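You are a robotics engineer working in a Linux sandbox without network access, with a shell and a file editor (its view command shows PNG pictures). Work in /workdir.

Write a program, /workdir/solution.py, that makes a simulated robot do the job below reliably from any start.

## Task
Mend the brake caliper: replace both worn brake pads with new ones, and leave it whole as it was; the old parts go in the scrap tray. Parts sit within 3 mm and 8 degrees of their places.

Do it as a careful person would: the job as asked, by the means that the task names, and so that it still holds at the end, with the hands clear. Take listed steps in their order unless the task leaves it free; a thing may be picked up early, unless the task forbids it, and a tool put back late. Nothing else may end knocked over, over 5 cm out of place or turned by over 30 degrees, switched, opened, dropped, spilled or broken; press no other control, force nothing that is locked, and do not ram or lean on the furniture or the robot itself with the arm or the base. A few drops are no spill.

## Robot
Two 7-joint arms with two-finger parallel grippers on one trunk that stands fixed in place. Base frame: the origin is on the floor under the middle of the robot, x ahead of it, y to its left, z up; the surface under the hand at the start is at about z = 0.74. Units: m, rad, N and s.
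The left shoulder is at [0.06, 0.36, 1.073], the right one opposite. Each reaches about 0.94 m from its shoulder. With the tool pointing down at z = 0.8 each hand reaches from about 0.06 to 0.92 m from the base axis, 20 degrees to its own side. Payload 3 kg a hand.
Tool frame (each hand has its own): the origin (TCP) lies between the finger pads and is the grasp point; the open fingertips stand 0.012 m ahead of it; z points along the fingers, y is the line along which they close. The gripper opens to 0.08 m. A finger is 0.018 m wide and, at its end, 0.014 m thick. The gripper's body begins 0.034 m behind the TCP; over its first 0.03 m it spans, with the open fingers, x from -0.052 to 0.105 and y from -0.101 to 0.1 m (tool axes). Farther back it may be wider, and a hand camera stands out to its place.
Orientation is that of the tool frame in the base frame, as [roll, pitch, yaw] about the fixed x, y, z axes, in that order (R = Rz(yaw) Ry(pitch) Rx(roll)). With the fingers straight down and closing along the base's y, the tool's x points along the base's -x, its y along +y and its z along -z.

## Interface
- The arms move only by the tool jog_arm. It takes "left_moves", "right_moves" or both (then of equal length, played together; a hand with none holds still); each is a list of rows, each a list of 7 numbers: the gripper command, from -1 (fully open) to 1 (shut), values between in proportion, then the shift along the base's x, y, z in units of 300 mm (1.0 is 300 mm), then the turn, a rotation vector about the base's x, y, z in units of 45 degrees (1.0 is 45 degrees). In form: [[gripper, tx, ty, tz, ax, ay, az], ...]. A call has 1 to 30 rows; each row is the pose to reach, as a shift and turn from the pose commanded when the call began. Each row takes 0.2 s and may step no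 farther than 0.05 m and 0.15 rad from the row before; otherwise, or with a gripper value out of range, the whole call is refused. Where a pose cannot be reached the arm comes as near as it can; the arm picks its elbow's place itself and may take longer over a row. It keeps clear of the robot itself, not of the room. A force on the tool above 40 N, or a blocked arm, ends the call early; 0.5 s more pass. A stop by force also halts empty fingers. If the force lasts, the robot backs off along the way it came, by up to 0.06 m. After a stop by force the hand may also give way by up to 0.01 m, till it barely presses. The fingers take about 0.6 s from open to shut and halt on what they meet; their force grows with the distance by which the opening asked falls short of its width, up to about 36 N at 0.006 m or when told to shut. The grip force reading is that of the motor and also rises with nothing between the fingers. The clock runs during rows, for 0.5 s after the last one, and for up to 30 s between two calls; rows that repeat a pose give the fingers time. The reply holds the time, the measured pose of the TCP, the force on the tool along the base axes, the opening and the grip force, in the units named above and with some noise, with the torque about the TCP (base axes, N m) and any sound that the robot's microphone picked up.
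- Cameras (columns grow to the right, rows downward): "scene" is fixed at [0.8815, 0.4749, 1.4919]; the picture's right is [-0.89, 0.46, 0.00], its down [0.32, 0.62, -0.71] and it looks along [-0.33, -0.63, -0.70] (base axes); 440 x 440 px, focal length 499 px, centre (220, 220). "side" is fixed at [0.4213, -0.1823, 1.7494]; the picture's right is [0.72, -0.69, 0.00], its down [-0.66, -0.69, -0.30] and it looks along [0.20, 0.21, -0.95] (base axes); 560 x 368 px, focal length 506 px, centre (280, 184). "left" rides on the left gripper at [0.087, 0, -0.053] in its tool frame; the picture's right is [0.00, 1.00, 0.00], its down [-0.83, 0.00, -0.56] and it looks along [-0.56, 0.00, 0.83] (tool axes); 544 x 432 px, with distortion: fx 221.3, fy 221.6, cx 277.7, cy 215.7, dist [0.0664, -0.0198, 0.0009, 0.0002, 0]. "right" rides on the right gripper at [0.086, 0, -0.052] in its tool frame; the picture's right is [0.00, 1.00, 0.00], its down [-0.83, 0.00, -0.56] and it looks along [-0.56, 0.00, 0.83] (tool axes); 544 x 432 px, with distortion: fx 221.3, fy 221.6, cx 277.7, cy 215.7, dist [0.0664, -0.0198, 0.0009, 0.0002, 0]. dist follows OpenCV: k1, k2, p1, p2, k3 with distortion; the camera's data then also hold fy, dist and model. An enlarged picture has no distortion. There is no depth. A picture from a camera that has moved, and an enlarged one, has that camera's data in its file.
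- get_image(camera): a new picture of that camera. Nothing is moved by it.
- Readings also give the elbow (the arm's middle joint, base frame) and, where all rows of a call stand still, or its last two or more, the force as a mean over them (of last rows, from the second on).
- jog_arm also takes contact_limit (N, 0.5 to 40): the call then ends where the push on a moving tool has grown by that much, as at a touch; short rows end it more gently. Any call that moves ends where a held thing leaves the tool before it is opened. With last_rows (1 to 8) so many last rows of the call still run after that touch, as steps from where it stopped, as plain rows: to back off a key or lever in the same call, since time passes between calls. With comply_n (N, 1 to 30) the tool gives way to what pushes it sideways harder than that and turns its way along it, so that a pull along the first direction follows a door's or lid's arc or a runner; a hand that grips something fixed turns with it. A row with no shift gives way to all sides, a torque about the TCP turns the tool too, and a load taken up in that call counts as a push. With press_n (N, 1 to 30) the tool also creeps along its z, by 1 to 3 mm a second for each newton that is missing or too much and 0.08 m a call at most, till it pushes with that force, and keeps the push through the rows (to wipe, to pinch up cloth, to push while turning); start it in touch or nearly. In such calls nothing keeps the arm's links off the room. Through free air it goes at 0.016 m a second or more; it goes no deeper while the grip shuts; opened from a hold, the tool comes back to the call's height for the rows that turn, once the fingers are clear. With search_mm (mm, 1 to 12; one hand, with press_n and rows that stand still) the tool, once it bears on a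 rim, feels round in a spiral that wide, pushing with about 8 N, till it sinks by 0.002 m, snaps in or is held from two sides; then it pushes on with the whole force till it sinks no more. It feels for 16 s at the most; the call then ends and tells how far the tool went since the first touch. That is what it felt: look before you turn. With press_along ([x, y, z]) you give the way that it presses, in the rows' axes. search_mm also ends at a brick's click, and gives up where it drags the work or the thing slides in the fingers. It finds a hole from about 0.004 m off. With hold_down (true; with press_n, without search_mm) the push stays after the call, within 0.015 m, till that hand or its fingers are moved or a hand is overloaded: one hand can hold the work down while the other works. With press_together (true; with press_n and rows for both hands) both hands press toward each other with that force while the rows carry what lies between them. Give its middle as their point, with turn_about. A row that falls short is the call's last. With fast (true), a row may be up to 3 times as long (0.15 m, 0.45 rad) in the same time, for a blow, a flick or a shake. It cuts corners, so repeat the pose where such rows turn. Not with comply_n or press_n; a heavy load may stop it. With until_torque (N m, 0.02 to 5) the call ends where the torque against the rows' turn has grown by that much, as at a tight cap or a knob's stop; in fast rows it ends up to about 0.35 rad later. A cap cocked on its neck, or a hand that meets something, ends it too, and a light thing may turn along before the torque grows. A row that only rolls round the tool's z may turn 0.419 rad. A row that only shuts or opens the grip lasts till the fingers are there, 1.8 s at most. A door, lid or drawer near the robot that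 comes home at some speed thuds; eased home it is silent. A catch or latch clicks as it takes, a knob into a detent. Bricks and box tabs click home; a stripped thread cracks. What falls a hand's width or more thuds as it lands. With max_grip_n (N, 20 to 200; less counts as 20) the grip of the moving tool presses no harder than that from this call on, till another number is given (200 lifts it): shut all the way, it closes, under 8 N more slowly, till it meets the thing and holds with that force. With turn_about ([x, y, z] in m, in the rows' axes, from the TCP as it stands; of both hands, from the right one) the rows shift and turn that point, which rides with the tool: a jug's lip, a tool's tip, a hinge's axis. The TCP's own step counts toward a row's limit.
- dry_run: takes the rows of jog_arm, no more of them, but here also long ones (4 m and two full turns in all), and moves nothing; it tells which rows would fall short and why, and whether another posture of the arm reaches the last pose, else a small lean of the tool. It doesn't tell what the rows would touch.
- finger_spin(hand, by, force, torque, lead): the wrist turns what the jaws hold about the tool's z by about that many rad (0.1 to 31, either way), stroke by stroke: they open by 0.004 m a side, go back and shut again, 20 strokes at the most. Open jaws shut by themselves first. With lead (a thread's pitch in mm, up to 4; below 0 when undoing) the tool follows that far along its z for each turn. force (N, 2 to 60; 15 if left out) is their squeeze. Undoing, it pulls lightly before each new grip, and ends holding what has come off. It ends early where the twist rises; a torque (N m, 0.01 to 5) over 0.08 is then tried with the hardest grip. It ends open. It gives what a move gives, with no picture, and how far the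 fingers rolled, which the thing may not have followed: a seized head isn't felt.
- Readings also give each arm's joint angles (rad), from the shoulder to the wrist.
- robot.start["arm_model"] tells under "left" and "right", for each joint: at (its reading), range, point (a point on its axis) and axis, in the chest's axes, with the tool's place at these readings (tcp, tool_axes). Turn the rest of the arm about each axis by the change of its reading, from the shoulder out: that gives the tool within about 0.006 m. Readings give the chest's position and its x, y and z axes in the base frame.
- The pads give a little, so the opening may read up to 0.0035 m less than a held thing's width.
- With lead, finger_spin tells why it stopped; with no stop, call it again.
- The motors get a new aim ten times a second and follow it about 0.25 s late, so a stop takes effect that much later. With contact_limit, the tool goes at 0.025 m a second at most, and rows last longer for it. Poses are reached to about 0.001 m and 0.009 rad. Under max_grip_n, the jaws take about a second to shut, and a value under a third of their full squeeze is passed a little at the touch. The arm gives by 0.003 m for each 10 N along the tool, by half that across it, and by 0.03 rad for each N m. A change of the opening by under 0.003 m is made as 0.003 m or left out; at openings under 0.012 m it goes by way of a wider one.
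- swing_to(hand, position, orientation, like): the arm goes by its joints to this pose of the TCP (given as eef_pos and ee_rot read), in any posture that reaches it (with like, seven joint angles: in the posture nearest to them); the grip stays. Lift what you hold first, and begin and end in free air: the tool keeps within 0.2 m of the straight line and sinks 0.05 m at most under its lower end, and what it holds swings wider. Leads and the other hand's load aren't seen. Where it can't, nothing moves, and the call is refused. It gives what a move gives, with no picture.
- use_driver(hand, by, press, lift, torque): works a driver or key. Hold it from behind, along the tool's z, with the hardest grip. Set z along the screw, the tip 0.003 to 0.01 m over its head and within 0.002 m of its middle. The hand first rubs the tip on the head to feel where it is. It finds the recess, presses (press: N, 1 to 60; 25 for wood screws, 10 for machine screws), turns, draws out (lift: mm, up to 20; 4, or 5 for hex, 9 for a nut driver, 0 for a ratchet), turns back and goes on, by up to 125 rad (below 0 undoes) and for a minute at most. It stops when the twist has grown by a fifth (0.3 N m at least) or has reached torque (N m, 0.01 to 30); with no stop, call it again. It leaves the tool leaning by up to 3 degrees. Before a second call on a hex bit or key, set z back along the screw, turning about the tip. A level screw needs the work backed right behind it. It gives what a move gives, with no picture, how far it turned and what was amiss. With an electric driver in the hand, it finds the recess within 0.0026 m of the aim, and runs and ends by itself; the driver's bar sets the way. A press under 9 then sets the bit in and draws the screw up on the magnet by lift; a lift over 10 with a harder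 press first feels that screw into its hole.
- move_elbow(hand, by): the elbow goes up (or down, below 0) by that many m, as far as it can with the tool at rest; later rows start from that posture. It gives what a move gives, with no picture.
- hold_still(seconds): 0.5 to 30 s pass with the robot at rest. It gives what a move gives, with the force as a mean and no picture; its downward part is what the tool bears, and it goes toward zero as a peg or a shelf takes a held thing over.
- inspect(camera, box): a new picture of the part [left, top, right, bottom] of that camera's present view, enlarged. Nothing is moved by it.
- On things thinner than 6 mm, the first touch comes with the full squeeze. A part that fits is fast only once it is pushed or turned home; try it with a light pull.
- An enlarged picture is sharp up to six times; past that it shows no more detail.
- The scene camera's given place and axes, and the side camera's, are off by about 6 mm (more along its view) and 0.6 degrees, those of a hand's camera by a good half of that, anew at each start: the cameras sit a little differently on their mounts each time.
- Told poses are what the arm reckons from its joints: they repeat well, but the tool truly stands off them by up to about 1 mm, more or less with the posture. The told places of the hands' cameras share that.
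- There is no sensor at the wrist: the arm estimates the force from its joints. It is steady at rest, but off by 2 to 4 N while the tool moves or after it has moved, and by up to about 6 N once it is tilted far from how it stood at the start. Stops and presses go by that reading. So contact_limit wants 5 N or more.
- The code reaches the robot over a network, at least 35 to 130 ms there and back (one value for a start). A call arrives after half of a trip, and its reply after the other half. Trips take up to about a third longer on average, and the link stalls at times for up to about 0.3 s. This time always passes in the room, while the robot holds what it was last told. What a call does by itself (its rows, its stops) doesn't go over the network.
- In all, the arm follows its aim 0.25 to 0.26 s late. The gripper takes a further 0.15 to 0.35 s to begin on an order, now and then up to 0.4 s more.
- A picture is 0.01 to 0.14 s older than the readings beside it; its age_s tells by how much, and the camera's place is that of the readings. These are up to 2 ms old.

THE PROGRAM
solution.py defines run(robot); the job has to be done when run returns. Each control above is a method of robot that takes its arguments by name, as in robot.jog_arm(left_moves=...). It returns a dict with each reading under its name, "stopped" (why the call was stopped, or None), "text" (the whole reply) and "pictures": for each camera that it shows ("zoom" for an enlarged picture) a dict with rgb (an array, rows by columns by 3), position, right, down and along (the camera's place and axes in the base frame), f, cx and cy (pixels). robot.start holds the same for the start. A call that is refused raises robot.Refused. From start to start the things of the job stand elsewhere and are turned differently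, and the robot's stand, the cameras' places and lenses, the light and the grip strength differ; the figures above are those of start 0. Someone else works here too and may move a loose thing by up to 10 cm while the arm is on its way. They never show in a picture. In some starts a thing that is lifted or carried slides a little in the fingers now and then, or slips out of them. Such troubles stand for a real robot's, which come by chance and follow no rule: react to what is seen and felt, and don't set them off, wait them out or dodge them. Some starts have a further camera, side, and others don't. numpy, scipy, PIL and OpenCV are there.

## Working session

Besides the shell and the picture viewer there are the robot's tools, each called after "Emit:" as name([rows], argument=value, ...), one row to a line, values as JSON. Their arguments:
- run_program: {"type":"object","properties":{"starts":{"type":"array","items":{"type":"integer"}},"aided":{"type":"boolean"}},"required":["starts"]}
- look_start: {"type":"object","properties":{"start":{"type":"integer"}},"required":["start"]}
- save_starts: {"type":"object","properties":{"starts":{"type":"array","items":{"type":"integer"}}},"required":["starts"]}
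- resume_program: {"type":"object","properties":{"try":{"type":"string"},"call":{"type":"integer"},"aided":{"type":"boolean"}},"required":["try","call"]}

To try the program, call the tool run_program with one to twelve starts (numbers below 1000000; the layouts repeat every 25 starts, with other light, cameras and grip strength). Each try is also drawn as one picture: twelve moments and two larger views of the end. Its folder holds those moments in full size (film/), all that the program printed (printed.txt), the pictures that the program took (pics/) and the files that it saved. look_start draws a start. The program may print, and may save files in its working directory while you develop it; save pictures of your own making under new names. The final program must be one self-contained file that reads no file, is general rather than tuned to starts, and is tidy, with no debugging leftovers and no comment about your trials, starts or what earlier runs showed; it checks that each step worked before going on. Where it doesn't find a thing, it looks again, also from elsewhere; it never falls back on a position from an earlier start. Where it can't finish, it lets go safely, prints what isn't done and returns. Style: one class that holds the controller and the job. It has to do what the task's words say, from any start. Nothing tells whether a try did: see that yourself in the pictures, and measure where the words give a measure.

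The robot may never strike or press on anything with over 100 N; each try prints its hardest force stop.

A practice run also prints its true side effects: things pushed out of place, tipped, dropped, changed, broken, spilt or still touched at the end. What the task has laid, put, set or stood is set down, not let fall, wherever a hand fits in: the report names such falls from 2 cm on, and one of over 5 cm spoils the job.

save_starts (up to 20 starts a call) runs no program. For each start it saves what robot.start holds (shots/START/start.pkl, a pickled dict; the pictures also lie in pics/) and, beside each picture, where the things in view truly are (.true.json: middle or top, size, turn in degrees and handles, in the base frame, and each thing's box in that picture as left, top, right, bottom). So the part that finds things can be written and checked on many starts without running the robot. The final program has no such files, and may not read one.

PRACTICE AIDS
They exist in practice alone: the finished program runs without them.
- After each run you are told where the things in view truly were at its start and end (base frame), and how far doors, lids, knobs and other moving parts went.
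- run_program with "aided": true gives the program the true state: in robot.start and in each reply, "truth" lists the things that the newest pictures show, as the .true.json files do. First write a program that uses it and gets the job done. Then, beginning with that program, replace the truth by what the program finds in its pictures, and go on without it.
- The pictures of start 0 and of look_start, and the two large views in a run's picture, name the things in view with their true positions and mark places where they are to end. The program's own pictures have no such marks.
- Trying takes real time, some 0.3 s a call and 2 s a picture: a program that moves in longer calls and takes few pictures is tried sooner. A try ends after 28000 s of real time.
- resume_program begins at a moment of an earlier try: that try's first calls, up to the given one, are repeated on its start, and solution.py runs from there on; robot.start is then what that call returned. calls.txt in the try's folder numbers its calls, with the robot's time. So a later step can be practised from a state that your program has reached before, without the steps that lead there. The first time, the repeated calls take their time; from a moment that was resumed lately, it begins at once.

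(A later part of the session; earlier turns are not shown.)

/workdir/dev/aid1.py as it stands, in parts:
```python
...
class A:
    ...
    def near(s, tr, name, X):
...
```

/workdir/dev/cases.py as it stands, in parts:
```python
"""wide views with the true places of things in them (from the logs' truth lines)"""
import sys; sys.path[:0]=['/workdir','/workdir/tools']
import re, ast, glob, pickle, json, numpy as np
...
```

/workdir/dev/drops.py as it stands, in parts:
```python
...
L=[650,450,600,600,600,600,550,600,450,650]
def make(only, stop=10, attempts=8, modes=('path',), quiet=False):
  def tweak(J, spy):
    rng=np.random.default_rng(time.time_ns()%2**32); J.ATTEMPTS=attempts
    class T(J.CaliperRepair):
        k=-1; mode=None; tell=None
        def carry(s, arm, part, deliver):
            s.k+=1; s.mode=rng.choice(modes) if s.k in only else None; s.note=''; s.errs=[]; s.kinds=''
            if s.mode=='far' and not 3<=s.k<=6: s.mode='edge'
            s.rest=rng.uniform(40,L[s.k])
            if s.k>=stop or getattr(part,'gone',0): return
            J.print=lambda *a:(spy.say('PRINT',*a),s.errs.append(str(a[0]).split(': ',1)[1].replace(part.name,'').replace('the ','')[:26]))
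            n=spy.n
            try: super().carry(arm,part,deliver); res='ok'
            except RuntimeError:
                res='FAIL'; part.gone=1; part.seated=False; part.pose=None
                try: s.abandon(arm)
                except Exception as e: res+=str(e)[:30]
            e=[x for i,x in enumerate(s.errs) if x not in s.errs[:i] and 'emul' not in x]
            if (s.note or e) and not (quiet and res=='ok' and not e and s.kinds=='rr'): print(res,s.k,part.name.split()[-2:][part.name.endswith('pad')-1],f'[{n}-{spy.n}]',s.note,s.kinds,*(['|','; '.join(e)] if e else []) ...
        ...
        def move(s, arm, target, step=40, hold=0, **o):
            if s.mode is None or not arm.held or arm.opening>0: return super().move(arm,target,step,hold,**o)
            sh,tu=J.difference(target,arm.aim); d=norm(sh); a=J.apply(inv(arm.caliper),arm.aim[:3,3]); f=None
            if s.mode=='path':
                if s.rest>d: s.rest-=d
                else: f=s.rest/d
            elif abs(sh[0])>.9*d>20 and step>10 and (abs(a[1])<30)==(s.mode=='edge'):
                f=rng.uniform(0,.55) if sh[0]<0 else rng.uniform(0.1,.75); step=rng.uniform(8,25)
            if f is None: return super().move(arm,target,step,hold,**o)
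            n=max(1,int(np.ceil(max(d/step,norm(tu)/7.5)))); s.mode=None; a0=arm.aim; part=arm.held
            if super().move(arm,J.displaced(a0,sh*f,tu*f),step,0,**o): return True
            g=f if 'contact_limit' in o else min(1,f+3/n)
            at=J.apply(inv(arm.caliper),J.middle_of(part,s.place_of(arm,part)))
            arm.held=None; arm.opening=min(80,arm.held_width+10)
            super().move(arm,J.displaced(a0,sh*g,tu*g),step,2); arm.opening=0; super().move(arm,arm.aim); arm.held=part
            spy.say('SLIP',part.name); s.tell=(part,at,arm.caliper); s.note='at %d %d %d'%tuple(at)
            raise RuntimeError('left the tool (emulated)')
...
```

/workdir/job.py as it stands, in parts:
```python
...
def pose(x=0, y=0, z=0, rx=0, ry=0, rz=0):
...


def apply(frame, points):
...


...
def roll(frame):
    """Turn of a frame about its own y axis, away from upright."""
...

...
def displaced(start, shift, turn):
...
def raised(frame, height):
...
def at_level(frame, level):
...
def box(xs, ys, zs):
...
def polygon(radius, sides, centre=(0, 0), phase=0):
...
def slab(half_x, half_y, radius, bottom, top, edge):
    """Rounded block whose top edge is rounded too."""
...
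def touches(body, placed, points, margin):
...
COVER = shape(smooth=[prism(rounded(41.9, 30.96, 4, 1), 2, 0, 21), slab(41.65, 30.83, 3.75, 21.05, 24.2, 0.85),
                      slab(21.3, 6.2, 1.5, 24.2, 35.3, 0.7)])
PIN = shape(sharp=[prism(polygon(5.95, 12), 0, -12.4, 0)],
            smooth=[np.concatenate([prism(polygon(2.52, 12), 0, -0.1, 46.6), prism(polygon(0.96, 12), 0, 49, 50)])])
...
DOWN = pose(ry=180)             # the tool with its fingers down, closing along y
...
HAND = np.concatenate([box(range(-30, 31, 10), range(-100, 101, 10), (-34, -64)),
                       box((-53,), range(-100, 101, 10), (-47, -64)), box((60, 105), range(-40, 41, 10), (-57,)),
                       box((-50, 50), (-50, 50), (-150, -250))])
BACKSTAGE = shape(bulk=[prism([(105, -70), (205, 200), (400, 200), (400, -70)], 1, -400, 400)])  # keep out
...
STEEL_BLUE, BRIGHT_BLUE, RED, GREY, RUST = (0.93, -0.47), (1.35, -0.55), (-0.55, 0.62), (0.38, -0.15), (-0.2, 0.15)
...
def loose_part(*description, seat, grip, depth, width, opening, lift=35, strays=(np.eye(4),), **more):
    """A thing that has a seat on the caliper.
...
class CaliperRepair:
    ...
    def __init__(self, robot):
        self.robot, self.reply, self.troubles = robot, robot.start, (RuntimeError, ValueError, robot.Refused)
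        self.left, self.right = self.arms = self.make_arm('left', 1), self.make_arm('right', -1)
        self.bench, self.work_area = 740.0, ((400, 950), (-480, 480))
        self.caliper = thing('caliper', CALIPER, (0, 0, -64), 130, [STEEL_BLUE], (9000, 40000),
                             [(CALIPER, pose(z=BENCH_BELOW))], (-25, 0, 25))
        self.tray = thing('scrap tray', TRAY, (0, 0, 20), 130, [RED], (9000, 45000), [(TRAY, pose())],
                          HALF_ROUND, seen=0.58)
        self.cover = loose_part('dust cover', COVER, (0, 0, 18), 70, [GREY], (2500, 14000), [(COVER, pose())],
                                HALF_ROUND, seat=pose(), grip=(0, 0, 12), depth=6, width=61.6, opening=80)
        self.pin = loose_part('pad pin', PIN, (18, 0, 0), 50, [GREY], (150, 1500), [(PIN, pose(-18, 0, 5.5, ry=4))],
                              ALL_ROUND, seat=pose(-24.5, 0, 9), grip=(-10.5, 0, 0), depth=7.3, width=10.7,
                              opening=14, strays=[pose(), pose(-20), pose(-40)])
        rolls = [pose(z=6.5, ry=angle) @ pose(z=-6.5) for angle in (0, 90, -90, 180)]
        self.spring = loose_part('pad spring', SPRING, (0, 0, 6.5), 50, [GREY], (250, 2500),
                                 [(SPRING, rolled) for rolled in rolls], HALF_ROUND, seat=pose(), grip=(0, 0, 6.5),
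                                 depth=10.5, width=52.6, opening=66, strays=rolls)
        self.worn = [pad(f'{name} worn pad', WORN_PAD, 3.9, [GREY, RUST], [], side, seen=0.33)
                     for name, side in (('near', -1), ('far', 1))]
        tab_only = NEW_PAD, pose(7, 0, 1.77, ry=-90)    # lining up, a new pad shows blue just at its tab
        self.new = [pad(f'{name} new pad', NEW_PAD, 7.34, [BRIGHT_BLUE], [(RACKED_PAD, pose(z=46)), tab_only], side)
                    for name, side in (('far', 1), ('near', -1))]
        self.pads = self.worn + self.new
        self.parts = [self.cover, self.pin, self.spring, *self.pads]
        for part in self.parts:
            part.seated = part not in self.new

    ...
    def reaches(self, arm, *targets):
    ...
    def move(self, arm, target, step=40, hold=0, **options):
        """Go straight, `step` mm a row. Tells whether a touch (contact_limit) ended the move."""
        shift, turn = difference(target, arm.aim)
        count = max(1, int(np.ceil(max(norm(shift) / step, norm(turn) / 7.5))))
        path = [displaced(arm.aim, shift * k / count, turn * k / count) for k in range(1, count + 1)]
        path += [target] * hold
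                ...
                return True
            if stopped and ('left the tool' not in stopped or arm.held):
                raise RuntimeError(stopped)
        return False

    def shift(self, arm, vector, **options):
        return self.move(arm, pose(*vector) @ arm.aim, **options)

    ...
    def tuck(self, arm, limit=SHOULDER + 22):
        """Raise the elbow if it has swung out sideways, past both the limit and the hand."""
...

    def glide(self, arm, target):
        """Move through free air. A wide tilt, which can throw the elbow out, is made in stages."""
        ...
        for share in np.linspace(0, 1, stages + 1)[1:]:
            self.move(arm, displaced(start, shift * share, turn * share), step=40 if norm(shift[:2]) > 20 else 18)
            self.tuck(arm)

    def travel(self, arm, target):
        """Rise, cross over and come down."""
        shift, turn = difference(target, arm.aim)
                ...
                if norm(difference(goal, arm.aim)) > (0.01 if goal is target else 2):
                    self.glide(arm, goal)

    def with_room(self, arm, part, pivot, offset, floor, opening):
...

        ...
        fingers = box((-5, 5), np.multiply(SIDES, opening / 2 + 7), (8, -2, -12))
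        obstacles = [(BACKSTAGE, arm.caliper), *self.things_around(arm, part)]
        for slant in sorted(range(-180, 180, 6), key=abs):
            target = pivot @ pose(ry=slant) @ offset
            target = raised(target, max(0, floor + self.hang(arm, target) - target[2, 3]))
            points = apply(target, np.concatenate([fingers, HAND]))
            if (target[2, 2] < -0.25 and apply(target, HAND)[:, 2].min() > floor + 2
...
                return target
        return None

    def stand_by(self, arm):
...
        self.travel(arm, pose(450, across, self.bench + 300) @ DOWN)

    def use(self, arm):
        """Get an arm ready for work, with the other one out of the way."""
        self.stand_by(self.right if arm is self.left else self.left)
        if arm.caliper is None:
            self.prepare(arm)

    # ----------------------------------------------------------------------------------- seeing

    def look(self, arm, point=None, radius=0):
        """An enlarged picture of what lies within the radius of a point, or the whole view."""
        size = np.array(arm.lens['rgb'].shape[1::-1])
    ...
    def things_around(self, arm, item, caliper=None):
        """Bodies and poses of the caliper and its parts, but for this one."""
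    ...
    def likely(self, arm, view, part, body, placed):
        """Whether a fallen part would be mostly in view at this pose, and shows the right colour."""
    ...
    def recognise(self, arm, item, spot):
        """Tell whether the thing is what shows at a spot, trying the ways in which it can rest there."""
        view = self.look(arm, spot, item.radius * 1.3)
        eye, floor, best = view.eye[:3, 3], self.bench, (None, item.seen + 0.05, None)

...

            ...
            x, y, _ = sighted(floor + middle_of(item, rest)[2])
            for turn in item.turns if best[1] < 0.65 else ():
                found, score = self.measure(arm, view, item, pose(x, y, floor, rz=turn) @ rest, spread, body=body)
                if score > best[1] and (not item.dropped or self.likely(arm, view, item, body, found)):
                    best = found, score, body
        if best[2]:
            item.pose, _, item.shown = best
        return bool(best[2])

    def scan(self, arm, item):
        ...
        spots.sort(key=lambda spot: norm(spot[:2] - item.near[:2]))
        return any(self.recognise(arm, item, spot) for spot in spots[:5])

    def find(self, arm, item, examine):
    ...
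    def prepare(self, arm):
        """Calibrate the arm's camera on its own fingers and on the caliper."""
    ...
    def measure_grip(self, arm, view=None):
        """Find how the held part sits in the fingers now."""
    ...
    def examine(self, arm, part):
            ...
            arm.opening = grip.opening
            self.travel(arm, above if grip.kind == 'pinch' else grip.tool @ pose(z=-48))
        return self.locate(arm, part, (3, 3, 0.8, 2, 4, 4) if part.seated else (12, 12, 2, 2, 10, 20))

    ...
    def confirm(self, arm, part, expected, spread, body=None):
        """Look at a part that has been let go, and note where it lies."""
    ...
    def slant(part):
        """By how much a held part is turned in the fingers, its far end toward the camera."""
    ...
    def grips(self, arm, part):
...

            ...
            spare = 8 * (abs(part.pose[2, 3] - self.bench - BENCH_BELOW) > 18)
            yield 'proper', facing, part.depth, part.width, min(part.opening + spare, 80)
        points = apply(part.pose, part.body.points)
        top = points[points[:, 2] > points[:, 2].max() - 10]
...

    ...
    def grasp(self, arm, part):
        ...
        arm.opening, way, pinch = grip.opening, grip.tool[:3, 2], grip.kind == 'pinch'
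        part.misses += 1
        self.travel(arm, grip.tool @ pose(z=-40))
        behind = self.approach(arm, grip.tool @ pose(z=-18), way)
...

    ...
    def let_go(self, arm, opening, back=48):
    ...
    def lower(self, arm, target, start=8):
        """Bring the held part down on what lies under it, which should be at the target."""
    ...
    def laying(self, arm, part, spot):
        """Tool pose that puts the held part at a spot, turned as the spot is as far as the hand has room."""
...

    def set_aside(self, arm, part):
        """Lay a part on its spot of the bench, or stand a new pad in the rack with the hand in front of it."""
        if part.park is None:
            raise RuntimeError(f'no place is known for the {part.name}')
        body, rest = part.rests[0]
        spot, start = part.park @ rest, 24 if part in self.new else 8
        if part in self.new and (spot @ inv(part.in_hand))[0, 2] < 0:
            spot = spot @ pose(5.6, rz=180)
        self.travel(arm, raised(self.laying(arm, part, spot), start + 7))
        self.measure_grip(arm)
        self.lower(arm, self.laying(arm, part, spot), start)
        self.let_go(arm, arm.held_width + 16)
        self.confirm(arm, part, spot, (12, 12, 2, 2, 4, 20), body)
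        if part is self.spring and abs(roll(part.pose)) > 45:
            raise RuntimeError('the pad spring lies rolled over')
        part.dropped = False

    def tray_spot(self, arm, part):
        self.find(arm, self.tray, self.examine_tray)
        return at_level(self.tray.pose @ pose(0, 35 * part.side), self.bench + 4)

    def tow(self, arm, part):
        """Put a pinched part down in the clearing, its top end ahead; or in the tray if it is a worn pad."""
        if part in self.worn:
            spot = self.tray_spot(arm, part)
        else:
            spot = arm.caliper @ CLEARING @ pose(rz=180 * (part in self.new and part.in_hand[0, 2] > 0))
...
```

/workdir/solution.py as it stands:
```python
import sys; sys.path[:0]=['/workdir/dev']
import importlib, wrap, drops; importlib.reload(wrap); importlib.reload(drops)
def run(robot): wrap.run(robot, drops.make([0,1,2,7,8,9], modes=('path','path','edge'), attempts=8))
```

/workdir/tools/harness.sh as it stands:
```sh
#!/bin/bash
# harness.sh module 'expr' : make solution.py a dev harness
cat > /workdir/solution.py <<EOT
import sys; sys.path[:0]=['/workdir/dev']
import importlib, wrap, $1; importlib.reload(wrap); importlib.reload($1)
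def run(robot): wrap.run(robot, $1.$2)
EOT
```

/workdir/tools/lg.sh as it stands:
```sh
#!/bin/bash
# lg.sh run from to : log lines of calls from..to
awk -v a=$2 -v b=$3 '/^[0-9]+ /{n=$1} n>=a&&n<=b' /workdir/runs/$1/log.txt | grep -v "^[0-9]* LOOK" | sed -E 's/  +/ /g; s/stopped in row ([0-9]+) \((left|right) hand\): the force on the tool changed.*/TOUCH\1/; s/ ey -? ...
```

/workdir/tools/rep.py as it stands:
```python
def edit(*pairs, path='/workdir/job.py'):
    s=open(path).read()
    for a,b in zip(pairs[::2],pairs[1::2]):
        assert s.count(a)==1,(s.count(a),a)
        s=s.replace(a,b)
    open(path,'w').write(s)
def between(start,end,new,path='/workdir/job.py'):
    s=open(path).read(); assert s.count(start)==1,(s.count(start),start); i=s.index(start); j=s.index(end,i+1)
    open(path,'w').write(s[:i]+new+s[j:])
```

```bash
cd /workdir; cat > /tmp/p.py <<'E'
import sys; sys.path[:0]=['/workdir/tools']
from rep import *
edit('''                      slab(21.3, 6.2, 1.5, 24.2, 35.3, 0.7)])
''','''                      slab(21.3, 6.2, 1.5, 24.2, 35.3, 0.7)],
              lines=box((-38.9, 38.9), (-28, 28), (-0.05,))[[(0, 1), (1, 3), (3, 2), (2, 0)], :])
''',
'''        self.cover = loose_part('dust cover', COVER, (0, 0, 18), 70, [GREY], (2500, 14000), [(COVER, pose())],
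                                HALF_ROUND, seat=pose(), grip=(0, 0, 12), depth=6, width=61.6, opening=80)
''','''        tumbles = [pose(z=height, rx=rx, ry=ry) @ pose(z=-18) for height, rx, ry in (
            (18, 0, 0), (17.3, 0, 180), (19, -25, 180), (19, 25, 180), (42, 0, -90), (42, 0, 90))]
        self.cover = loose_part('dust cover', COVER, (0, 0, 18), 70, [GREY], (1500, 14000),
                                [(COVER, tumbled) for tumbled in tumbles], HALF_ROUND, seat=pose(),
                                grip=(0, 0, 12), depth=6, width=61.6, opening=80)
''',
'''                raise RuntimeError(stopped)
        return False
''','''                raise RuntimeError(stopped)
            if stopped or short:
                break
        return False
''',
'''        obstacles = [(BACKSTAGE, arm.caliper), *self.things_around(arm, part)]
''','''        obstacles = [(BACKSTAGE, arm.caliper), *self.things_around(arm, part)]
        forward = 0.75 if arm.held in self.new else 0.46    # pointing farther forward may flip the wrist over
''',
'''            if (target[2, 2] < -0.25 and apply(target, HAND)[:, 2].min() > floor + 2
                    and not any(touches(*other, points, 2.5) for other in obstacles) and self.reaches(arm, target)):
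''','''            if (target[2, 2] < -0.25 and target[0, 2] < forward and apply(target, HAND)[:, 2].min() > floor + 2
                    and not any(touches(*other, points, 2.5) for other in obstacles)
                    and self.reaches(arm, target @ pose(z=-26), target)):
''',
'''    def stand_by(self, arm):
        across = self.caliper.pose[1, 3] + 340 * arm.side
        self.travel(arm, pose(450, across, self.bench + 300) @ DOWN)
''','''    def stand_by(self, arm):
        """Take the hand up and aside. If its wrist has flipped over, it swings back into its first posture."""
        target = pose(450, self.caliper.pose[1, 3] + 340 * arm.side, self.bench + 300) @ DOWN
        if self.flipped(arm):
            self.move(arm, at_level(arm.aim, target[2, 3]))
            self.reply = self.robot.swing_to(hand=arm.name, position=list(target[:3, 3] / 1000),
                                             orientation=[np.pi, 0, np.pi],
                                             like=self.robot.start[f'{arm.name}_joint angles'])
            arm.aim = self.tool(arm)
        self.travel(arm, target)

    def flipped(self, arm):
        return abs(self.reply[f'{arm.name}_joint angles'][4]) > 1.9
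''',
'''        if arm.caliper is None:
            self.prepare(arm)
''','''        if self.flipped(arm):
            self.stand_by(arm)
        if arm.caliper is None:
            self.prepare(arm)
''',
'''        """Tell whether the thing is what shows at a spot, trying the ways in which it can rest there."""''',
'''        """Score, pose and body that best explain what shows at a spot, of the ways the thing can rest there."""''',
"self.bench, (None, item.seen + 0.05, None)","self.bench, (0, None, None)",
"if best[1] < 0.65 else ()","if best[0] < 0.65 else ()",
'''                if score > best[1] and (not item.dropped or self.likely(arm, view, item, body, found)):
                    best = found, score, body
        if best[2]:
            item.pose, _, item.shown = best
        return bool(best[2])
''','''                if score > best[0] and (not item.dropped or self.likely(arm, view, item, body, found)):
                    best = score, found, body
        return best
''',
'''        return any(self.recognise(arm, item, spot) for spot in spots[:5])
''','''        best = least = item.seen + 0.05
        for spot in spots[:5]:
            score, found, body = self.recognise(arm, item, spot)
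            if score > best:
                best, item.pose, item.shown = score, found, body
            if best > least + 0.12:
                break
        return best > least
''',
'''            yield 'proper', facing, part.depth, part.width, min(part.opening + spare, 80)
''','''            depth = part.depth + 7 * (part is self.cover and part.pose[2, 2] < 0.7)
            yield 'proper', facing, depth, part.width, min(part.opening + spare, 80)
''')
between('''    def set_aside(self, arm, part):''','''    def tray_spot(''','''    def set_aside(self, arm, part):
        """Lay a part on its spot of the bench, or stand a new pad in the rack.

        One that is held askew is turned so that the hand leans over it from the side with more room.
        """
        if part.park is None:
            raise RuntimeError(f'no place is known for the {part.name}')
        body, rest = part.rests[0]
        spot, start, askew = part.park @ rest, 24 if part in self.new else 8, self.slant(part)
        if part in self.new and (spot @ inv(part.in_hand))[0, 2] < 0:
            spot = spot @ pose(5.6, rz=180)
        if part not in self.new and askew < -25:
            spot = part.park @ pose(rz=180) @ rest
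        self.travel(arm, raised(self.laying(arm, part, spot), start + 7))
        self.measure_grip(arm)
        target = self.laying(arm, part, spot)
        self.lower(arm, target, start)
        self.let_go(arm, arm.held_width + 16)
        part.pose, part.near = None, spot[:3, 3]
        if abs(roll(target @ part.in_hand)) < 40:
            self.confirm(arm, part, spot, (12, 12, 2, 2, 4, 20), body)
        part.dropped = part.pose is None or abs(roll(part.pose)) > 45
        if part.dropped:
            raise RuntimeError(f'the {part.name} is not upright yet')

''')
E
python3 /tmp/p.py; awk 'length>120{print FILENAME": "FNR}' job.py; python3 - <<'E'
import sys; sys.path[:0]=['/workdir']
from job import *
# sign check: part held so that laying it upright needs a forward-pointing tool
tool=pose(ry=-35)@DOWN; print('tool z',tool[:3,2].round(2)); ih=inv(tool)
print('slant',roll(DOWN@ih)); print(len(COVER.points))
E
```

```text
tool z [ 0.57  0.   -0.82]
slant 35.0
1570
```

```bash
cd /workdir; cat > /tmp/p.py <<'E'
import sys; sys.path[:0]=['/workdir/tools']
from rep import *
edit("spot, start, askew = part.park @ rest, 24 if part in self.new else 8, self.slant(part)","spot, start = part.park @ rest, 24 if part in self.new else 8",
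"part not in self.new and askew < -25:","part not in self.new and self.slant(part) > 25:")
edit('''            if s.mode=='far' and not''','''            if modes==('lip',) and s.k in only: s.mode='path'
            if s.mode=='far' and not''',
"            if s.k>=stop or","            if modes==('lip',): s.rest=rng.uniform(*LIP[s.k])\n            if s.k>=stop or",
"def make(","LIP={0:(85,115),1:(64,110),2:(60,95)}\ndef make(", path='/workdir/dev/drops.py')
E
python3 /tmp/p.py; python3 -c "import job"; tools/harness.sh drops "make([0,2], modes=('lip',), attempts=12, stop=3)"
```

```text
(no output)
```

Emit:
run_program(starts=[75,76,78,82,83,85], aided=true)

```text
start 75: the program ran to its end; ended at 248 s after 149 calls; force stops 0; side effects: none; picture: runs/036_start75/film.png
truly, at the start (base frame, m): new brake pad middle [0.629, 0.209, 0.776], turned -90.0 degrees; new brake pad middle [0.629, 0.141, 0.776], turned -90.0 degrees; dust cover middle [0.655, -0.06, 0.828], turned -90.0 degrees; scrap tray top [0.645, -0.325, 0.744], turned -90.0 degrees; scrap tray middle [0.645, -0.325, 0.754], turned -90.0 degrees
truly, at the end (base frame, m): new brake pad middle [0.629, 0.209, 0.776], turned -90.0 degrees; new brake pad middle [0.629, 0.141, 0.776], turned -90.0 degrees; pad spring middle [0.47, -0.34, 0.746], turned -90.0 degrees; pad pin middle [0.469, -0.251, 0.745], turned -90.0 degrees; dust cover middle [0.47, -0.429, 0.758], turned -90.0 degrees; worn brake pad middle [0.646, -0.06, 0.8], turned -90.0 degrees; worn brake pad middle [0.664, -0.06, 0.8], turned 90.0 degrees; scrap tray top [0.645, -0.325, 0.744], turned -90.0 degrees; scrap tray middle [0.645, -0.325, 0.754], turned -90.0 degrees
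ok 0 cover [20-69] at -73 0 49 > -119 -1 -52 y9 t0 rr
ok 2 spring [95-149] at -56 0 37 > -94 -1 -64 y0 t0 rr
      ~~~~~^^^^^^^^^
  File "/workdir/dev/drops.py", line 57, in tweak
    T(spy).work()
    ~~~~~~~~~~~^^
  File "/workdir/job.py", line 1216, in work
    self.repair(to_do)
    ~~~~~~~~~~~^^^^^^^
  File "/workdir/job.py", line 1205, in repair
    self.carry(arm or main, part, deliver)
    ~~~~~~~~~~^^^^^^^^^^^^^^^^^^^^^^^^^^^^
  File "/workdir/dev/drops.py", line 17, in carry
    if modes==('lip',): s.rest=rng.uniform(*LIP[s.k])
                                            ~~~^^^^^
KeyError: 3

start 76: the program ran to its end; ended at 615 s after 275 calls; force stops 0; side effects: none; picture: runs/036_start76/film.png
truly, at the start (base frame, m): new brake pad middle [0.729, 0.259, 0.776], turned -90.0 degrees; new brake pad middle [0.729, 0.191, 0.776], turned -90.0 degrees; dust cover middle [0.755, -0.01, 0.828], turned -90.0 degrees; scrap tray top [0.745, -0.275, 0.744], turned -90.0 degrees; scrap tray middle [0.745, -0.275, 0.754], turned -90.0 degrees
truly, at the end (base frame, m): new brake pad middle [0.729, 0.259, 0.776], turned -90.0 degrees; new brake pad middle [0.729, 0.191, 0.776], turned -90.0 degrees; pad spring middle [0.57, -0.289, 0.746], turned -90.0 degrees; pad pin middle [0.571, -0.2, 0.744], turned -89.0 degrees; dust cover middle [0.571, -0.379, 0.758], turned -90.0 degrees; worn brake pad middle [0.746, -0.01, 0.8], turned -90.0 degrees; worn brake pad middle [0.764, -0.01, 0.8], turned 90.0 degrees; scrap tray top [0.745, -0.275, 0.744], turned -90.0 degrees; scrap tray middle [0.745, -0.275, 0.754], turned -90.0 degrees
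ok 0 cover [20-69] at -80 0 50 > -110 0 -51 y0 t0 rr
ok 1 pin [69-225]  rr | stopped in row 3 (right ha; there is no room to take 
ok 2 spring [225-275] at -46 0 38 > -89 -1 -64 y0 t0 rr
      ~~~~~^^^^^^^^^
  File "/workdir/dev/drops.py", line 57, in tweak
    T(spy).work()
    ~~~~~~~~~~~^^
  File "/workdir/job.py", line 1216, in work
    self.repair(to_do)
    ~~~~~~~~~~~^^^^^^^
  File "/workdir/job.py", line 1205, in repair
    self.carry(arm or main, part, deliver)
    ~~~~~~~~~~^^^^^^^^^^^^^^^^^^^^^^^^^^^^
  File "/workdir/dev/drops.py", line 17, in carry
    if modes==('lip',): s.rest=rng.uniform(*LIP[s.k])
                                            ~~~^^^^^
KeyError: 3

start 78: the program ran to its end; ended at 242 s after 187 calls; force stops 0; side effects: none; picture: runs/036_start78/film.png
truly, at the start (base frame, m): new brake pad middle [0.579, 0.209, 0.776], turned -90.0 degrees; new brake pad middle [0.579, 0.141, 0.776], turned -90.0 degrees; dust cover middle [0.605, -0.06, 0.828], turned -90.0 degrees; scrap tray top [0.595, -0.325, 0.744], turned -90.0 degrees; scrap tray middle [0.595, -0.325, 0.754], turned -90.0 degrees; leaflet middle [0.909, -0.002, 0.873], turned -92.0 degrees
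truly, at the end (base frame, m): new brake pad middle [0.579, 0.209, 0.776], turned -90.0 degrees; new brake pad middle [0.579, 0.141, 0.776], turned -90.0 degrees; pad spring middle [0.42, -0.34, 0.746], turned 90.0 degrees; pad pin middle [0.42, -0.251, 0.745], turned -90.0 degrees; dust cover middle [0.42, -0.43, 0.758], turned -90.0 degrees; worn brake pad middle [0.596, -0.06, 0.8], turned -90.0 degrees; worn brake pad middle [0.614, -0.06, 0.8], turned 90.0 degrees; scrap tray top [0.591, -0.325, 0.744], turned -91.0 degrees; scrap tray middle [0.591, -0.325, 0.754], turned -91.0 degrees
ok 0 cover [21-70] at -73 0 50 > -106 0 -52 y0 t0 rr
ok 2 spring [96-187] at -56 -1 38 > -105 0 -64 y1 t0 rrr |  does not show in fingers;  is not upright yet
      ~~~~~^^^^^^^^^
  File "/workdir/dev/drops.py", line 57, in tweak
    T(spy).work()
    ~~~~~~~~~~~^^
  File "/workdir/job.py", line 1216, in work
    self.repair(to_do)
    ~~~~~~~~~~~^^^^^^^
  File "/workdir/job.py", line 1205, in repair
    self.carry(arm or main, part, deliver)
    ~~~~~~~~~~^^^^^^^^^^^^^^^^^^^^^^^^^^^^
  File "/workdir/dev/drops.py", line 17, in carry
    if modes==('lip',): s.rest=rng.uniform(*LIP[s.k])
                                            ~~~^^^^^
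KeyError: 3

start 82: the program ran to its end; ended at 268 s after 149 calls; force stops 0; side effects: none; picture: runs/036_start82/film.png
truly, at the start (base frame, m): new brake pad middle [0.629, 0.359, 0.776], turned -90.0 degrees; new brake pad middle [0.629, 0.291, 0.776], turned -90.0 degrees; dust cover middle [0.655, 0.09, 0.828], turned -90.0 degrees; scrap tray top [0.645, -0.175, 0.744], turned -90.0 degrees; scrap tray middle [0.645, -0.175, 0.754], turned -90.0 degrees
truly, at the end (base frame, m): new brake pad middle [0.629, 0.359, 0.776], turned -90.0 degrees; new brake pad middle [0.629, 0.291, 0.776], turned -90.0 degrees; pad spring middle [0.47, 0.37, 0.746], turned -90.0 degrees; pad pin middle [0.47, 0.281, 0.745], turned -90.0 degrees; dust cover middle [0.47, 0.46, 0.758], turned -90.0 degrees; worn brake pad middle [0.646, 0.09, 0.8], turned -90.0 degrees; worn brake pad middle [0.664, 0.09, 0.8], turned 90.0 degrees; scrap tray top [0.645, -0.175, 0.744], turned -90.0 degrees; scrap tray middle [0.645, -0.175, 0.754], turned -90.0 degrees; black plug middle [0.527, -0.485, 0.746], turned -180.0 degrees; blue plug middle [0.459, -0.5, 0.746], turned -180.0 degrees; yellow plug middle [0.597, -0.495, 0.746], turned -180.0 degrees
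ok 0 cover [20-68] at -72 1 49 > -124 -2 -51 y0 t0 rr
ok 2 spring [94-149] at -35 0 38 > -82 -2 -63 y0 t0 rr
      ~~~~~^^^^^^^^^
  File "/workdir/dev/drops.py", line 57, in tweak
    T(spy).work()
    ~~~~~~~~~~~^^
  File "/workdir/job.py", line 1216, in work
    self.repair(to_do)
    ~~~~~~~~~~~^^^^^^^
  File "/workdir/job.py", line 1205, in repair
    self.carry(arm or main, part, deliver)
    ~~~~~~~~~~^^^^^^^^^^^^^^^^^^^^^^^^^^^^
  File "/workdir/dev/drops.py", line 17, in carry
    if modes==('lip',): s.rest=rng.uniform(*LIP[s.k])
                                            ~~~^^^^^
KeyError: 3

start 83: the program ran to its end; ended at 210 s after 150 calls; force stops 0; side effects: none; picture: runs/036_start83/film.png
truly, at the start (base frame, m): new brake pad middle [0.729, 0.309, 0.776], turned -90.0 degrees; new brake pad middle [0.729, 0.241, 0.776], turned -90.0 degrees; dust cover middle [0.755, 0.04, 0.828], turned -90.0 degrees; scrap tray top [0.745, -0.225, 0.744], turned -90.0 degrees; scrap tray middle [0.745, -0.225, 0.754], turned -90.0 degrees
truly, at the end (base frame, m): new brake pad middle [0.729, 0.309, 0.776], turned -90.0 degrees; new brake pad middle [0.729, 0.241, 0.776], turned -90.0 degrees; pad spring middle [0.565, 0.321, 0.746], turned 90.0 degrees; pad pin middle [0.57, 0.23, 0.745], turned -90.0 degrees; dust cover middle [0.572, 0.411, 0.758], turned -90.0 degrees; worn brake pad middle [0.746, 0.04, 0.8], turned -90.0 degrees; worn brake pad middle [0.764, 0.04, 0.8], turned 90.0 degrees; scrap tray top [0.745, -0.225, 0.744], turned -90.0 degrees; blue plug middle [0.559, -0.55, 0.746], turned -180.0 degrees; black plug middle [0.627, -0.535, 0.746], turned -180.0 degrees; scrap tray middle [0.745, -0.225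, 0.754], turned -90.0 degrees
ok 0 cover [20-69] at -59 0 50 > -105 -1 -52 y0 t0 rr
ok 2 spring [95-150] at -59 0 37 > -92 0 -64 y0 t0 rr
      ~~~~~^^^^^^^^^
  File "/workdir/dev/drops.py", line 57, in tweak
    T(spy).work()
    ~~~~~~~~~~~^^
  File "/workdir/job.py", line 1216, in work
    self.repair(to_do)
    ~~~~~~~~~~~^^^^^^^
  File "/workdir/job.py", line 1205, in repair
    self.carry(arm or main, part, deliver)
    ~~~~~~~~~~^^^^^^^^^^^^^^^^^^^^^^^^^^^^
  File "/workdir/dev/drops.py", line 17, in carry
    if modes==('lip',): s.rest=rng.uniform(*LIP[s.k])
                                            ~~~^^^^^
KeyError: 3

start 85: the program ran to its end; ended at 261 s after 195 calls; force stops 11, the hardest at 72 N; side effects: none; picture: runs/036_start85/film.png
truly, at the start (base frame, m): new brake pad middle [0.579, 0.309, 0.776], turned -90.0 degrees; new brake pad middle [0.579, 0.241, 0.776], turned -90.0 degrees; dust cover middle [0.605, 0.04, 0.828], turned -90.0 degrees; scrap tray top [0.595, -0.225, 0.744], turned -90.0 degrees; scrap tray middle [0.595, -0.225, 0.754], turned -90.0 degrees; leaflet middle [0.839, -0.014, 0.873], turned -95.0 degrees
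truly, at the end (base frame, m): new brake pad middle [0.579, 0.309, 0.776], turned -90.0 degrees; new brake pad middle [0.579, 0.241, 0.776], turned -90.0 degrees; pad spring middle [0.417, 0.319, 0.746], turned -90.0 degrees; pad pin middle [0.42, 0.229, 0.744], turned -89.0 degrees; dust cover middle [0.43, 0.04, 0.758], turned -89.0 degrees; worn brake pad middle [0.596, 0.04, 0.8], turned -90.0 degrees; worn brake pad middle [0.614, 0.04, 0.8], turned 90.0 degrees; scrap tray top [0.595, -0.225, 0.744], turned -90.0 degrees; scrap tray middle [0.595, -0.225, 0.754], turned -90.0 degrees; black plug middle [0.477, -0.535, 0.746], turned -180.0 degrees; blue plug middle [0.409, -0.55, 0.746], turned -180.0 degrees; yellow plug middle [0.547, -0.545, 0.746], turned -180.0 degrees
FAIL 0 cover [20-119] at -64 0 49 > -174 0 -53 y1 t180 r | stopped in row 4 (left han
ok 2 spring [144-195] at -36 0 38 > -82 -1 -64 y0 t0 rr
      ~~~~~^^^^^^^^^
  File "/workdir/dev/drops.py", line 57, in tweak
    T(spy).work()
    ~~~~~~~~~~~^^
  File "/workdir/job.py", line 1216, in work
    self.repair(to_do)
    ~~~~~~~~~~~^^^^^^^
  File "/workdir/job.py", line 1205, in repair
    self.carry(arm or main, part, deliver)
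    ~~~~~~~~~~^^^^^^^^^^^^^^^^^^^^^^^^^^^^
  File "/workdir/dev/drops.py", line 17, in carry
    if modes==('lip',): s.rest=rng.uniform(*LIP[s.k])
                                            ~~~^^^^^
KeyError: 3
```

```bash
cd /workdir; sed -i "s/LIP\[s.k\]/LIP.get(s.k,(60,100))/" dev/drops.py; tools/lg.sh 036_start85 42 80 235 | grep -v -E "fit v[0-9]+ (recognise|best_within) \S+ (0\.[0-5]|-)" | head -24
```

```text
42 attempt/find/travel/glide l t 50.0 [441.3 40.9 929.9 0. -0.2 -0.2] F [ 0.6 -1. 0.2] w 80.0 g 0 
 T pad spring (0.605, 0.04, 0.816) -90.0 0
 T pad pin (0.599, 0.04, 0.819) -90.0 90
 T dust cover (0.43, 0.04, 0.758) -89.0 180
 T worn brake pad (0.596, 0.04, 0.8) -90.0 0
 T worn brake pad (0.614, 0.04, 0.8) 90.0 0
 fit v4 recognise COVER 0.75 [ 431. 41.6 768.2 -179.3 7.5 -179.3] d [ 0.3 -1.8 -7.1 -0.7 -7.5 15.7]
 fit v4 recognise COVER 0.76 [ 431. 41.7 768.3 -179.8 7.4 -179.2] d [ -0.6 -1.5 -7. -0.2 -7.4 -14.2]
46 attempt/find/examine/travel/glide/tuck l t 75.1 [441.3 40.5 930.2 0.1 -0.1 -0.2] F [ 0.2 -0.8 0.1] w 80.0 g 0 left hand out of reach, approached as far as the arm can: row 1
47 attempt/find/examine/travel/glide l t 76.3 [451. 40.8 911.3 -0.1 13.1 0. ] F [ 0.2 -0.5 1.3] w 80.0 g 0 
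48 attempt/find/examine/travel/glide l t 77.4 [461.1 41.7 892.8 -0.5 26.2 0.1] F [-0.1 -2.1 -0.1] w 80.0 g 0 
49 attempt/find/examine/travel/glide l t 78.4 [470.5 41.8 874.3 -0.1 39.4 0.5] F [ 1.1 -1.7 -0.4] w 80.0 g 0 
50 attempt/find/examine/travel/glide l t 79.4 [480.8 42.7 854.7 -0.3 52.6 0.7] F [ 1.5 -1.8 -1.1] w 80.0 g 0 
51 attempt/find/examine/travel/glide l t 81.3 [482.1 39.5 818.5 -1.1 49.2 0.5] F [ 0.1 -2.1 4.3] w 80.0 g 0 stopped in row 4 (left hand): the force on the tool passed its limit at 49 N (the readings are from after the 
PRINT dust cover: stopped in row 4 (left hand): the force on the tool passed its limit at 49 N (the readings are from after the stop); the commanded pose is now the measured one
52 recover/let_go/open_to l t 82.7 [480.3 41. 819.7 -0.7 49.9 0.7] F [ 2.2 -1.6 -1.1] w 80.0 g 0 
53 recover/let_go l t 84.0 [503.4 42. 838.9 -0.6 49.9 0.8] F [ 1.8 -1.3 -0.2] w 80.0 g 0 
55 attempt/find/examine/travel/glide l t 85.2 [503.6 41.5 857.9 -0.7 49.9 0.7] F [ 1.9 -2.2 -0.9] w 80.0 g 0 
56 attempt/find/examine/travel/glide l t 86.0 [480.4 44.1 858.3 0.5 53.2 1.1] F [ 1.6 -1.6 -1.9] w 80.0 g 0 
57 attempt/find/examine/travel/glide l t 87.6 [479.4 41.5 816.2 -0.2 48.9 1.1] F [-3. -1.6 0.6] w 80.0 g 0 stopped in row 4 (left hand): the force on the tool passed its limit at 59 N (the readings are from after the 
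PRINT dust cover: stopped in row 4 (left hand): the force on the tool passed its limit at 59 N (the readings are from after the stop); the commanded pose is now the measured one
58 recover/let_go/open_to l t 89.0 [479.4 41.4 817.1 -0.2 49.5 1. ] F [-3.8 -0.5 4.6] w 80.0 g 0 
59 recover/let_go l t 90.0 [499.3 41.3 835.3 -0.1 50.5 0.9] F [-4.7 -1.5 1. ] w 80.0 g 0 
61 attempt/find/examine/travel/glide l t 91.2 [503.1 42. 855.8 -0.1 50.3 1. ] F [ 1.2 -1.7 -1.8] w 80.0 g 0 
```

```bash
cd /workdir; grep -E "PRINT|left the tool|T pad pin" runs/036_start76/log.txt | sed -E 's/  +/ /g' | cut -c1-130 | uniq | head; tools/lg.sh 036_start76 85 215 135 | grep -E "fit v[0-9]+ (recognise|best_within) \S+ 0\.[5-9]|grasp r" | head -12; tools/lg.sh 036_start76 85 215 135 | grep -c dry_run
```

```text
PRINT dust cover: left the tool (emulated)
 T pad pin (0.749, -0.01, 0.819) -90.0 90
86 attempt/set_aside/travel/glide r t 130.7 [630.7 -11.2 821.5 0. 0.7 -0.2] F [ 0.6 -0.2 -0.6] w 0.0 g 23 ey -0.25 heard: thud | s
PRINT pad pin: stopped in row 3 (right hand): the held thing left the tool; the commanded pose is now the measured one
 T pad pin (0.67, -0.008, 0.748) -93.0 95
PRINT pad pin: there is no room to take the pad pin
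 T pad pin (0.573, -0.2, 0.757) -89.0 85
 T pad pin (0.571, -0.2, 0.744) -89.0 86
PRINT pad spring: left the tool (emulated)
 fit v20 recognise PIN 0.51 [858.4 92.8 735.2 -0.1 -22.2 107.2] d [ -7.5 -2.1 -2.7 -0.1 -26.2 -12.8]
 fit v29 recognise PIN 0.52 [652.7 -7.9 750. -0.4 -2.9 -2. ] d [-8.7 1.1 6.1 -0.4 -6.9 -2. ]
 fit v32 recognise PIN 0.53 [840.1 93.4 759.9 0. 30.4 37.2] d [ 6.7 -4.7 6. 0. 26.4 7.2]
 fit v50 recognise PIN 0.54 [652.4 -7.9 749.9 -0.4 -2.9 -2. ] d [-9.4 1.1 6. -0.5 -6.9 -2. ]
 fit v55 best_within PIN 0.69 [652.1 -8.4 748.7 -0.5 -4.1 -1.7] d [-0.3 -0.4 -0.8 -0. -1.3 0.3]
 fit v55 best_within PIN 0.69 [653. -8.4 747.7 -0.4 -4.5 -1.7] d [ 0.7 -0.4 -1.7 0. -1.7 0.3]
 fit v55 best_within PIN 0.67 [652.5 -8.4 748.2 -0.4 -4.3 -1.7] d [20.1 -0.4 -0.2 0. -1.5 0.3]
210 attempt/grasp r t 519.3 [641.2 -8.2 755. -0.2 -4.2 -1.9] F [-0.1 -1.2 0.3] w 21.9 g 0 
211 attempt/grasp r t 520.8 [641.2 -8.3 754.8 -0.3 -4.2 -1.9] F [ 1.1 -0.5 1.2] w 10.5 g 30 
212 attempt/grasp r t 521.8 [641.2 -8.3 754.8 -0.2 -4.2 -1.9] F [ 1.1 -0.5 1.1] w 10.5 g 30 
26
```

```bash
cd /workdir; cat > /tmp/p.py <<'E'
import sys; sys.path[:0]=['/workdir/tools']
from rep import *
edit("                       box((-50, 50), (-50, 50), (-150, -250))])","                       *(np.insert(polygon(55, 16), 2, z, 1) for z in range(-80, -260, -20))])",
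'''            points = apply(target, np.concatenate([fingers, HAND]))
''','''            points = apply(target, np.concatenate([fingers, HAND, HAND - (0, 0, 24), HAND - (0, 0, 48)]))
''',
'''        part.misses += 1
''','',
'''        self.tuck(arm)
        if arm.held and abs(''','''        self.tuck(arm)
        part.misses += not arm.held
        if arm.held and abs(''',
'''        best = least = item.seen + 0.05
        for spot in spots[:5]:
            score, found, body = self.recognise(arm, item, spot)
            if score > best:
                best, item.pose, item.shown = score, found, body
            if best > least + 0.12:
                break
        return best > least
''','''        best = 0
        for spot in spots[:5]:
            score, found, body = self.recognise(arm, item, spot)
            merit = score - norm(spot[:2] - item.near[:2]) / 2500
            if score > item.seen + 0.05 and merit > best:
                best, item.pose, item.shown = merit, found, body
            if best > item.seen + 0.12:
                break
        return best > 0
''',
'''    def glide(self, arm, target):''','''    def glide(self, arm, target, **options):''',
'''            self.move(arm, displaced(start, shift * share, turn * share), step=40 if norm(shift[:2]) > 20 else 18)
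''','''            goal = displaced(start, shift * share, turn * share)
            if self.move(arm, goal, step=40 if norm(shift[:2]) > 20 else 18, **options):
                raise RuntimeError('the hand met something on its way')
''',
'''    def travel(self, arm, target):
        """Rise, cross over and come down."""''','''    def travel(self, arm, target, wary=False):
        """Rise, cross over and come down; if wary, slowly and ready to stop at a touch."""''',
'''                    self.glide(arm, goal)
''','''                    self.glide(arm, goal, **({'contact_limit': 12} if wary and goal is target else {}))
''',
"grip.tool @ pose(z=-48))","grip.tool @ pose(z=-48), part.dropped)",
"self.travel(arm, grip.tool @ pose(z=-40))","self.travel(arm, grip.tool @ pose(z=-40), part.dropped)",
"start + 7))","start + 7), part.dropped)",
)
edit("LIP={0:(85,115)","LIP={0:(88,104)","            if super().move(arm,J.displaced(a0,sh*f,tu*f),step,0,**o): return True","            if modes==('lip',): f*=.6\n            if super().move(arm,J.displaced(a0,sh*f,tu*f),step,0,**o): return True",
"g=f if 'contact_limit' in o else min(1,f+3/n)","g=f if 'contact_limit' in o else min(1,f+3/n) if modes!=('lip',) else 1", path='/workdir/dev/drops.py')
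E
python3 /tmp/p.py; awk 'length>120{print FILENAME": "FNR}' job.py; python3 -c "import job"; grep -E "^(3[3-9]|4[0-1]) " runs/035_start50/log.txt | sed -E 's/  +/ /g' | cut -c1-100 | head -8;  grep -E "^(3[3-9]|4[0-1]) " runs/036_start75/log.txt | sed -E 's/  +/ /g' | cut -c1-100 | head -8
```

```text
33 attempt/withdraw/shift r t 39.1 [654.4 -59.7 860. -0.3 0. -0.1] F [1. 0.4 0.2] w 61.7 g 28 ey -0.
35 attempt/set_aside/travel/glide r t 41.0 [606.3 -59.3 860.2 -0.3 -0.1 -0.1] F [ 0.1 -0.6 0.1] w 61
36 attempt/set_aside/travel/glide r t 42.6 [581. -59.5 859.8 -0.3 -0.1 -0.1] F [-0.5 0.1 0.8] w 71.8
37 attempt/set_aside/travel/glide r t 44.4 [581. -59.5 859.8 -0.3 -0.1 -0.1] F [-0.4 0.3 0.9] w 0.0 
38 recover/let_go/open_to r t 46.4 [581. -59.5 859.8 -0.3 -0.1 -0.1] F [-0.4 0.4 0.9] w 79.7 g 0 ey 
39 recover/let_go r t 47.4 [581.1 -59.1 889.8 -0.3 0. -0.1] F [-0.1 -0.3 -0.2] w 79.7 g 0 ey -0.28 
41 attempt/find/travel/glide r t 48.7 [581.6 -59.8 929.5 -0.3 -0.1 -0.2] F [-0.3 -0.4 -1.1] w 79.7 g
33 attempt/withdraw/shift r t 37.1 [654.4 -59.9 860. 0.1 0.5 0. ] F [-1.3 0.3 -1.9] w 61.6 g 29 ey -
35 attempt/set_aside/travel/glide r t 38.2 [581.4 -60.2 859.7 0.1 0.4 0. ] F [ 0.5 0.5 -2.2] w 61.6 
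36 attempt/set_aside/travel/glide r t 39.5 [529.9 -60.5 859.7 0.1 0.4 0.1] F [-0.1 -0.9 -2. ] w 71.6
37 attempt/set_aside/travel/glide r t 41.3 [529.9 -60.5 859.6 0.1 0.5 0. ] F [ 0. -1.1 -2.1] w 0.0 g
38 recover/let_go/open_to r t 43.5 [529.9 -60.5 859.6 0.1 0.5 0. ] F [-0.1 -1. -2. ] w 79.6 g 0 ey -
39 recover/let_go r t 44.6 [529.9 -60.1 890.2 0.2 0.4 0. ] F [ 0.4 0.5 -2.7] w 79.6 g 0 ey -0.29 
41 attempt/find/travel/glide r t 45.9 [529.8 -59.9 930.2 0.2 0.4 0.1] F [ 0. 1. -2.6] w 79.6 g 0 ey 
```

```bash
cd /workdir; cat > /tmp/p.py <<'E'
import sys; sys.path[:0]=['/workdir/tools']
from rep import *
edit("            if modes==('lip',): f*=.6\n","",
"else min(1,f+3/n) if modes!=('lip',) else 1","or modes==('lip',) else min(1,f+3/n)",
"            if s.mode=='path':\n","""            if modes==('lip',):
                want=rng.uniform(*LIP.get(s.k,(40,60)))
                if sh[0]<-20 and abs(a[1])<30 and step>10 and a[0]>-want>a[0]+sh[0]: f=(-want-a[0])/sh[0]
                if sh[0]>20 and abs(a[1])<30 and step>10 and a[0]<-want<a[0]+sh[0]: f=(-want-a[0])/sh[0]
            elif s.mode=='path':
""",
"LIP={0:(88,104),1:(64,110),2:(60,95)}","LIP={0:(46,62),9:(46,62),1:(90,110),8:(90,110),2:(44,52),7:(44,52)}", path='/workdir/dev/drops.py')
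E
python3 /tmp/p.py; tools/harness.sh drops "make([0,2], modes=('lip',), attempts=12, stop=3)"
```

```text
(no output)
```

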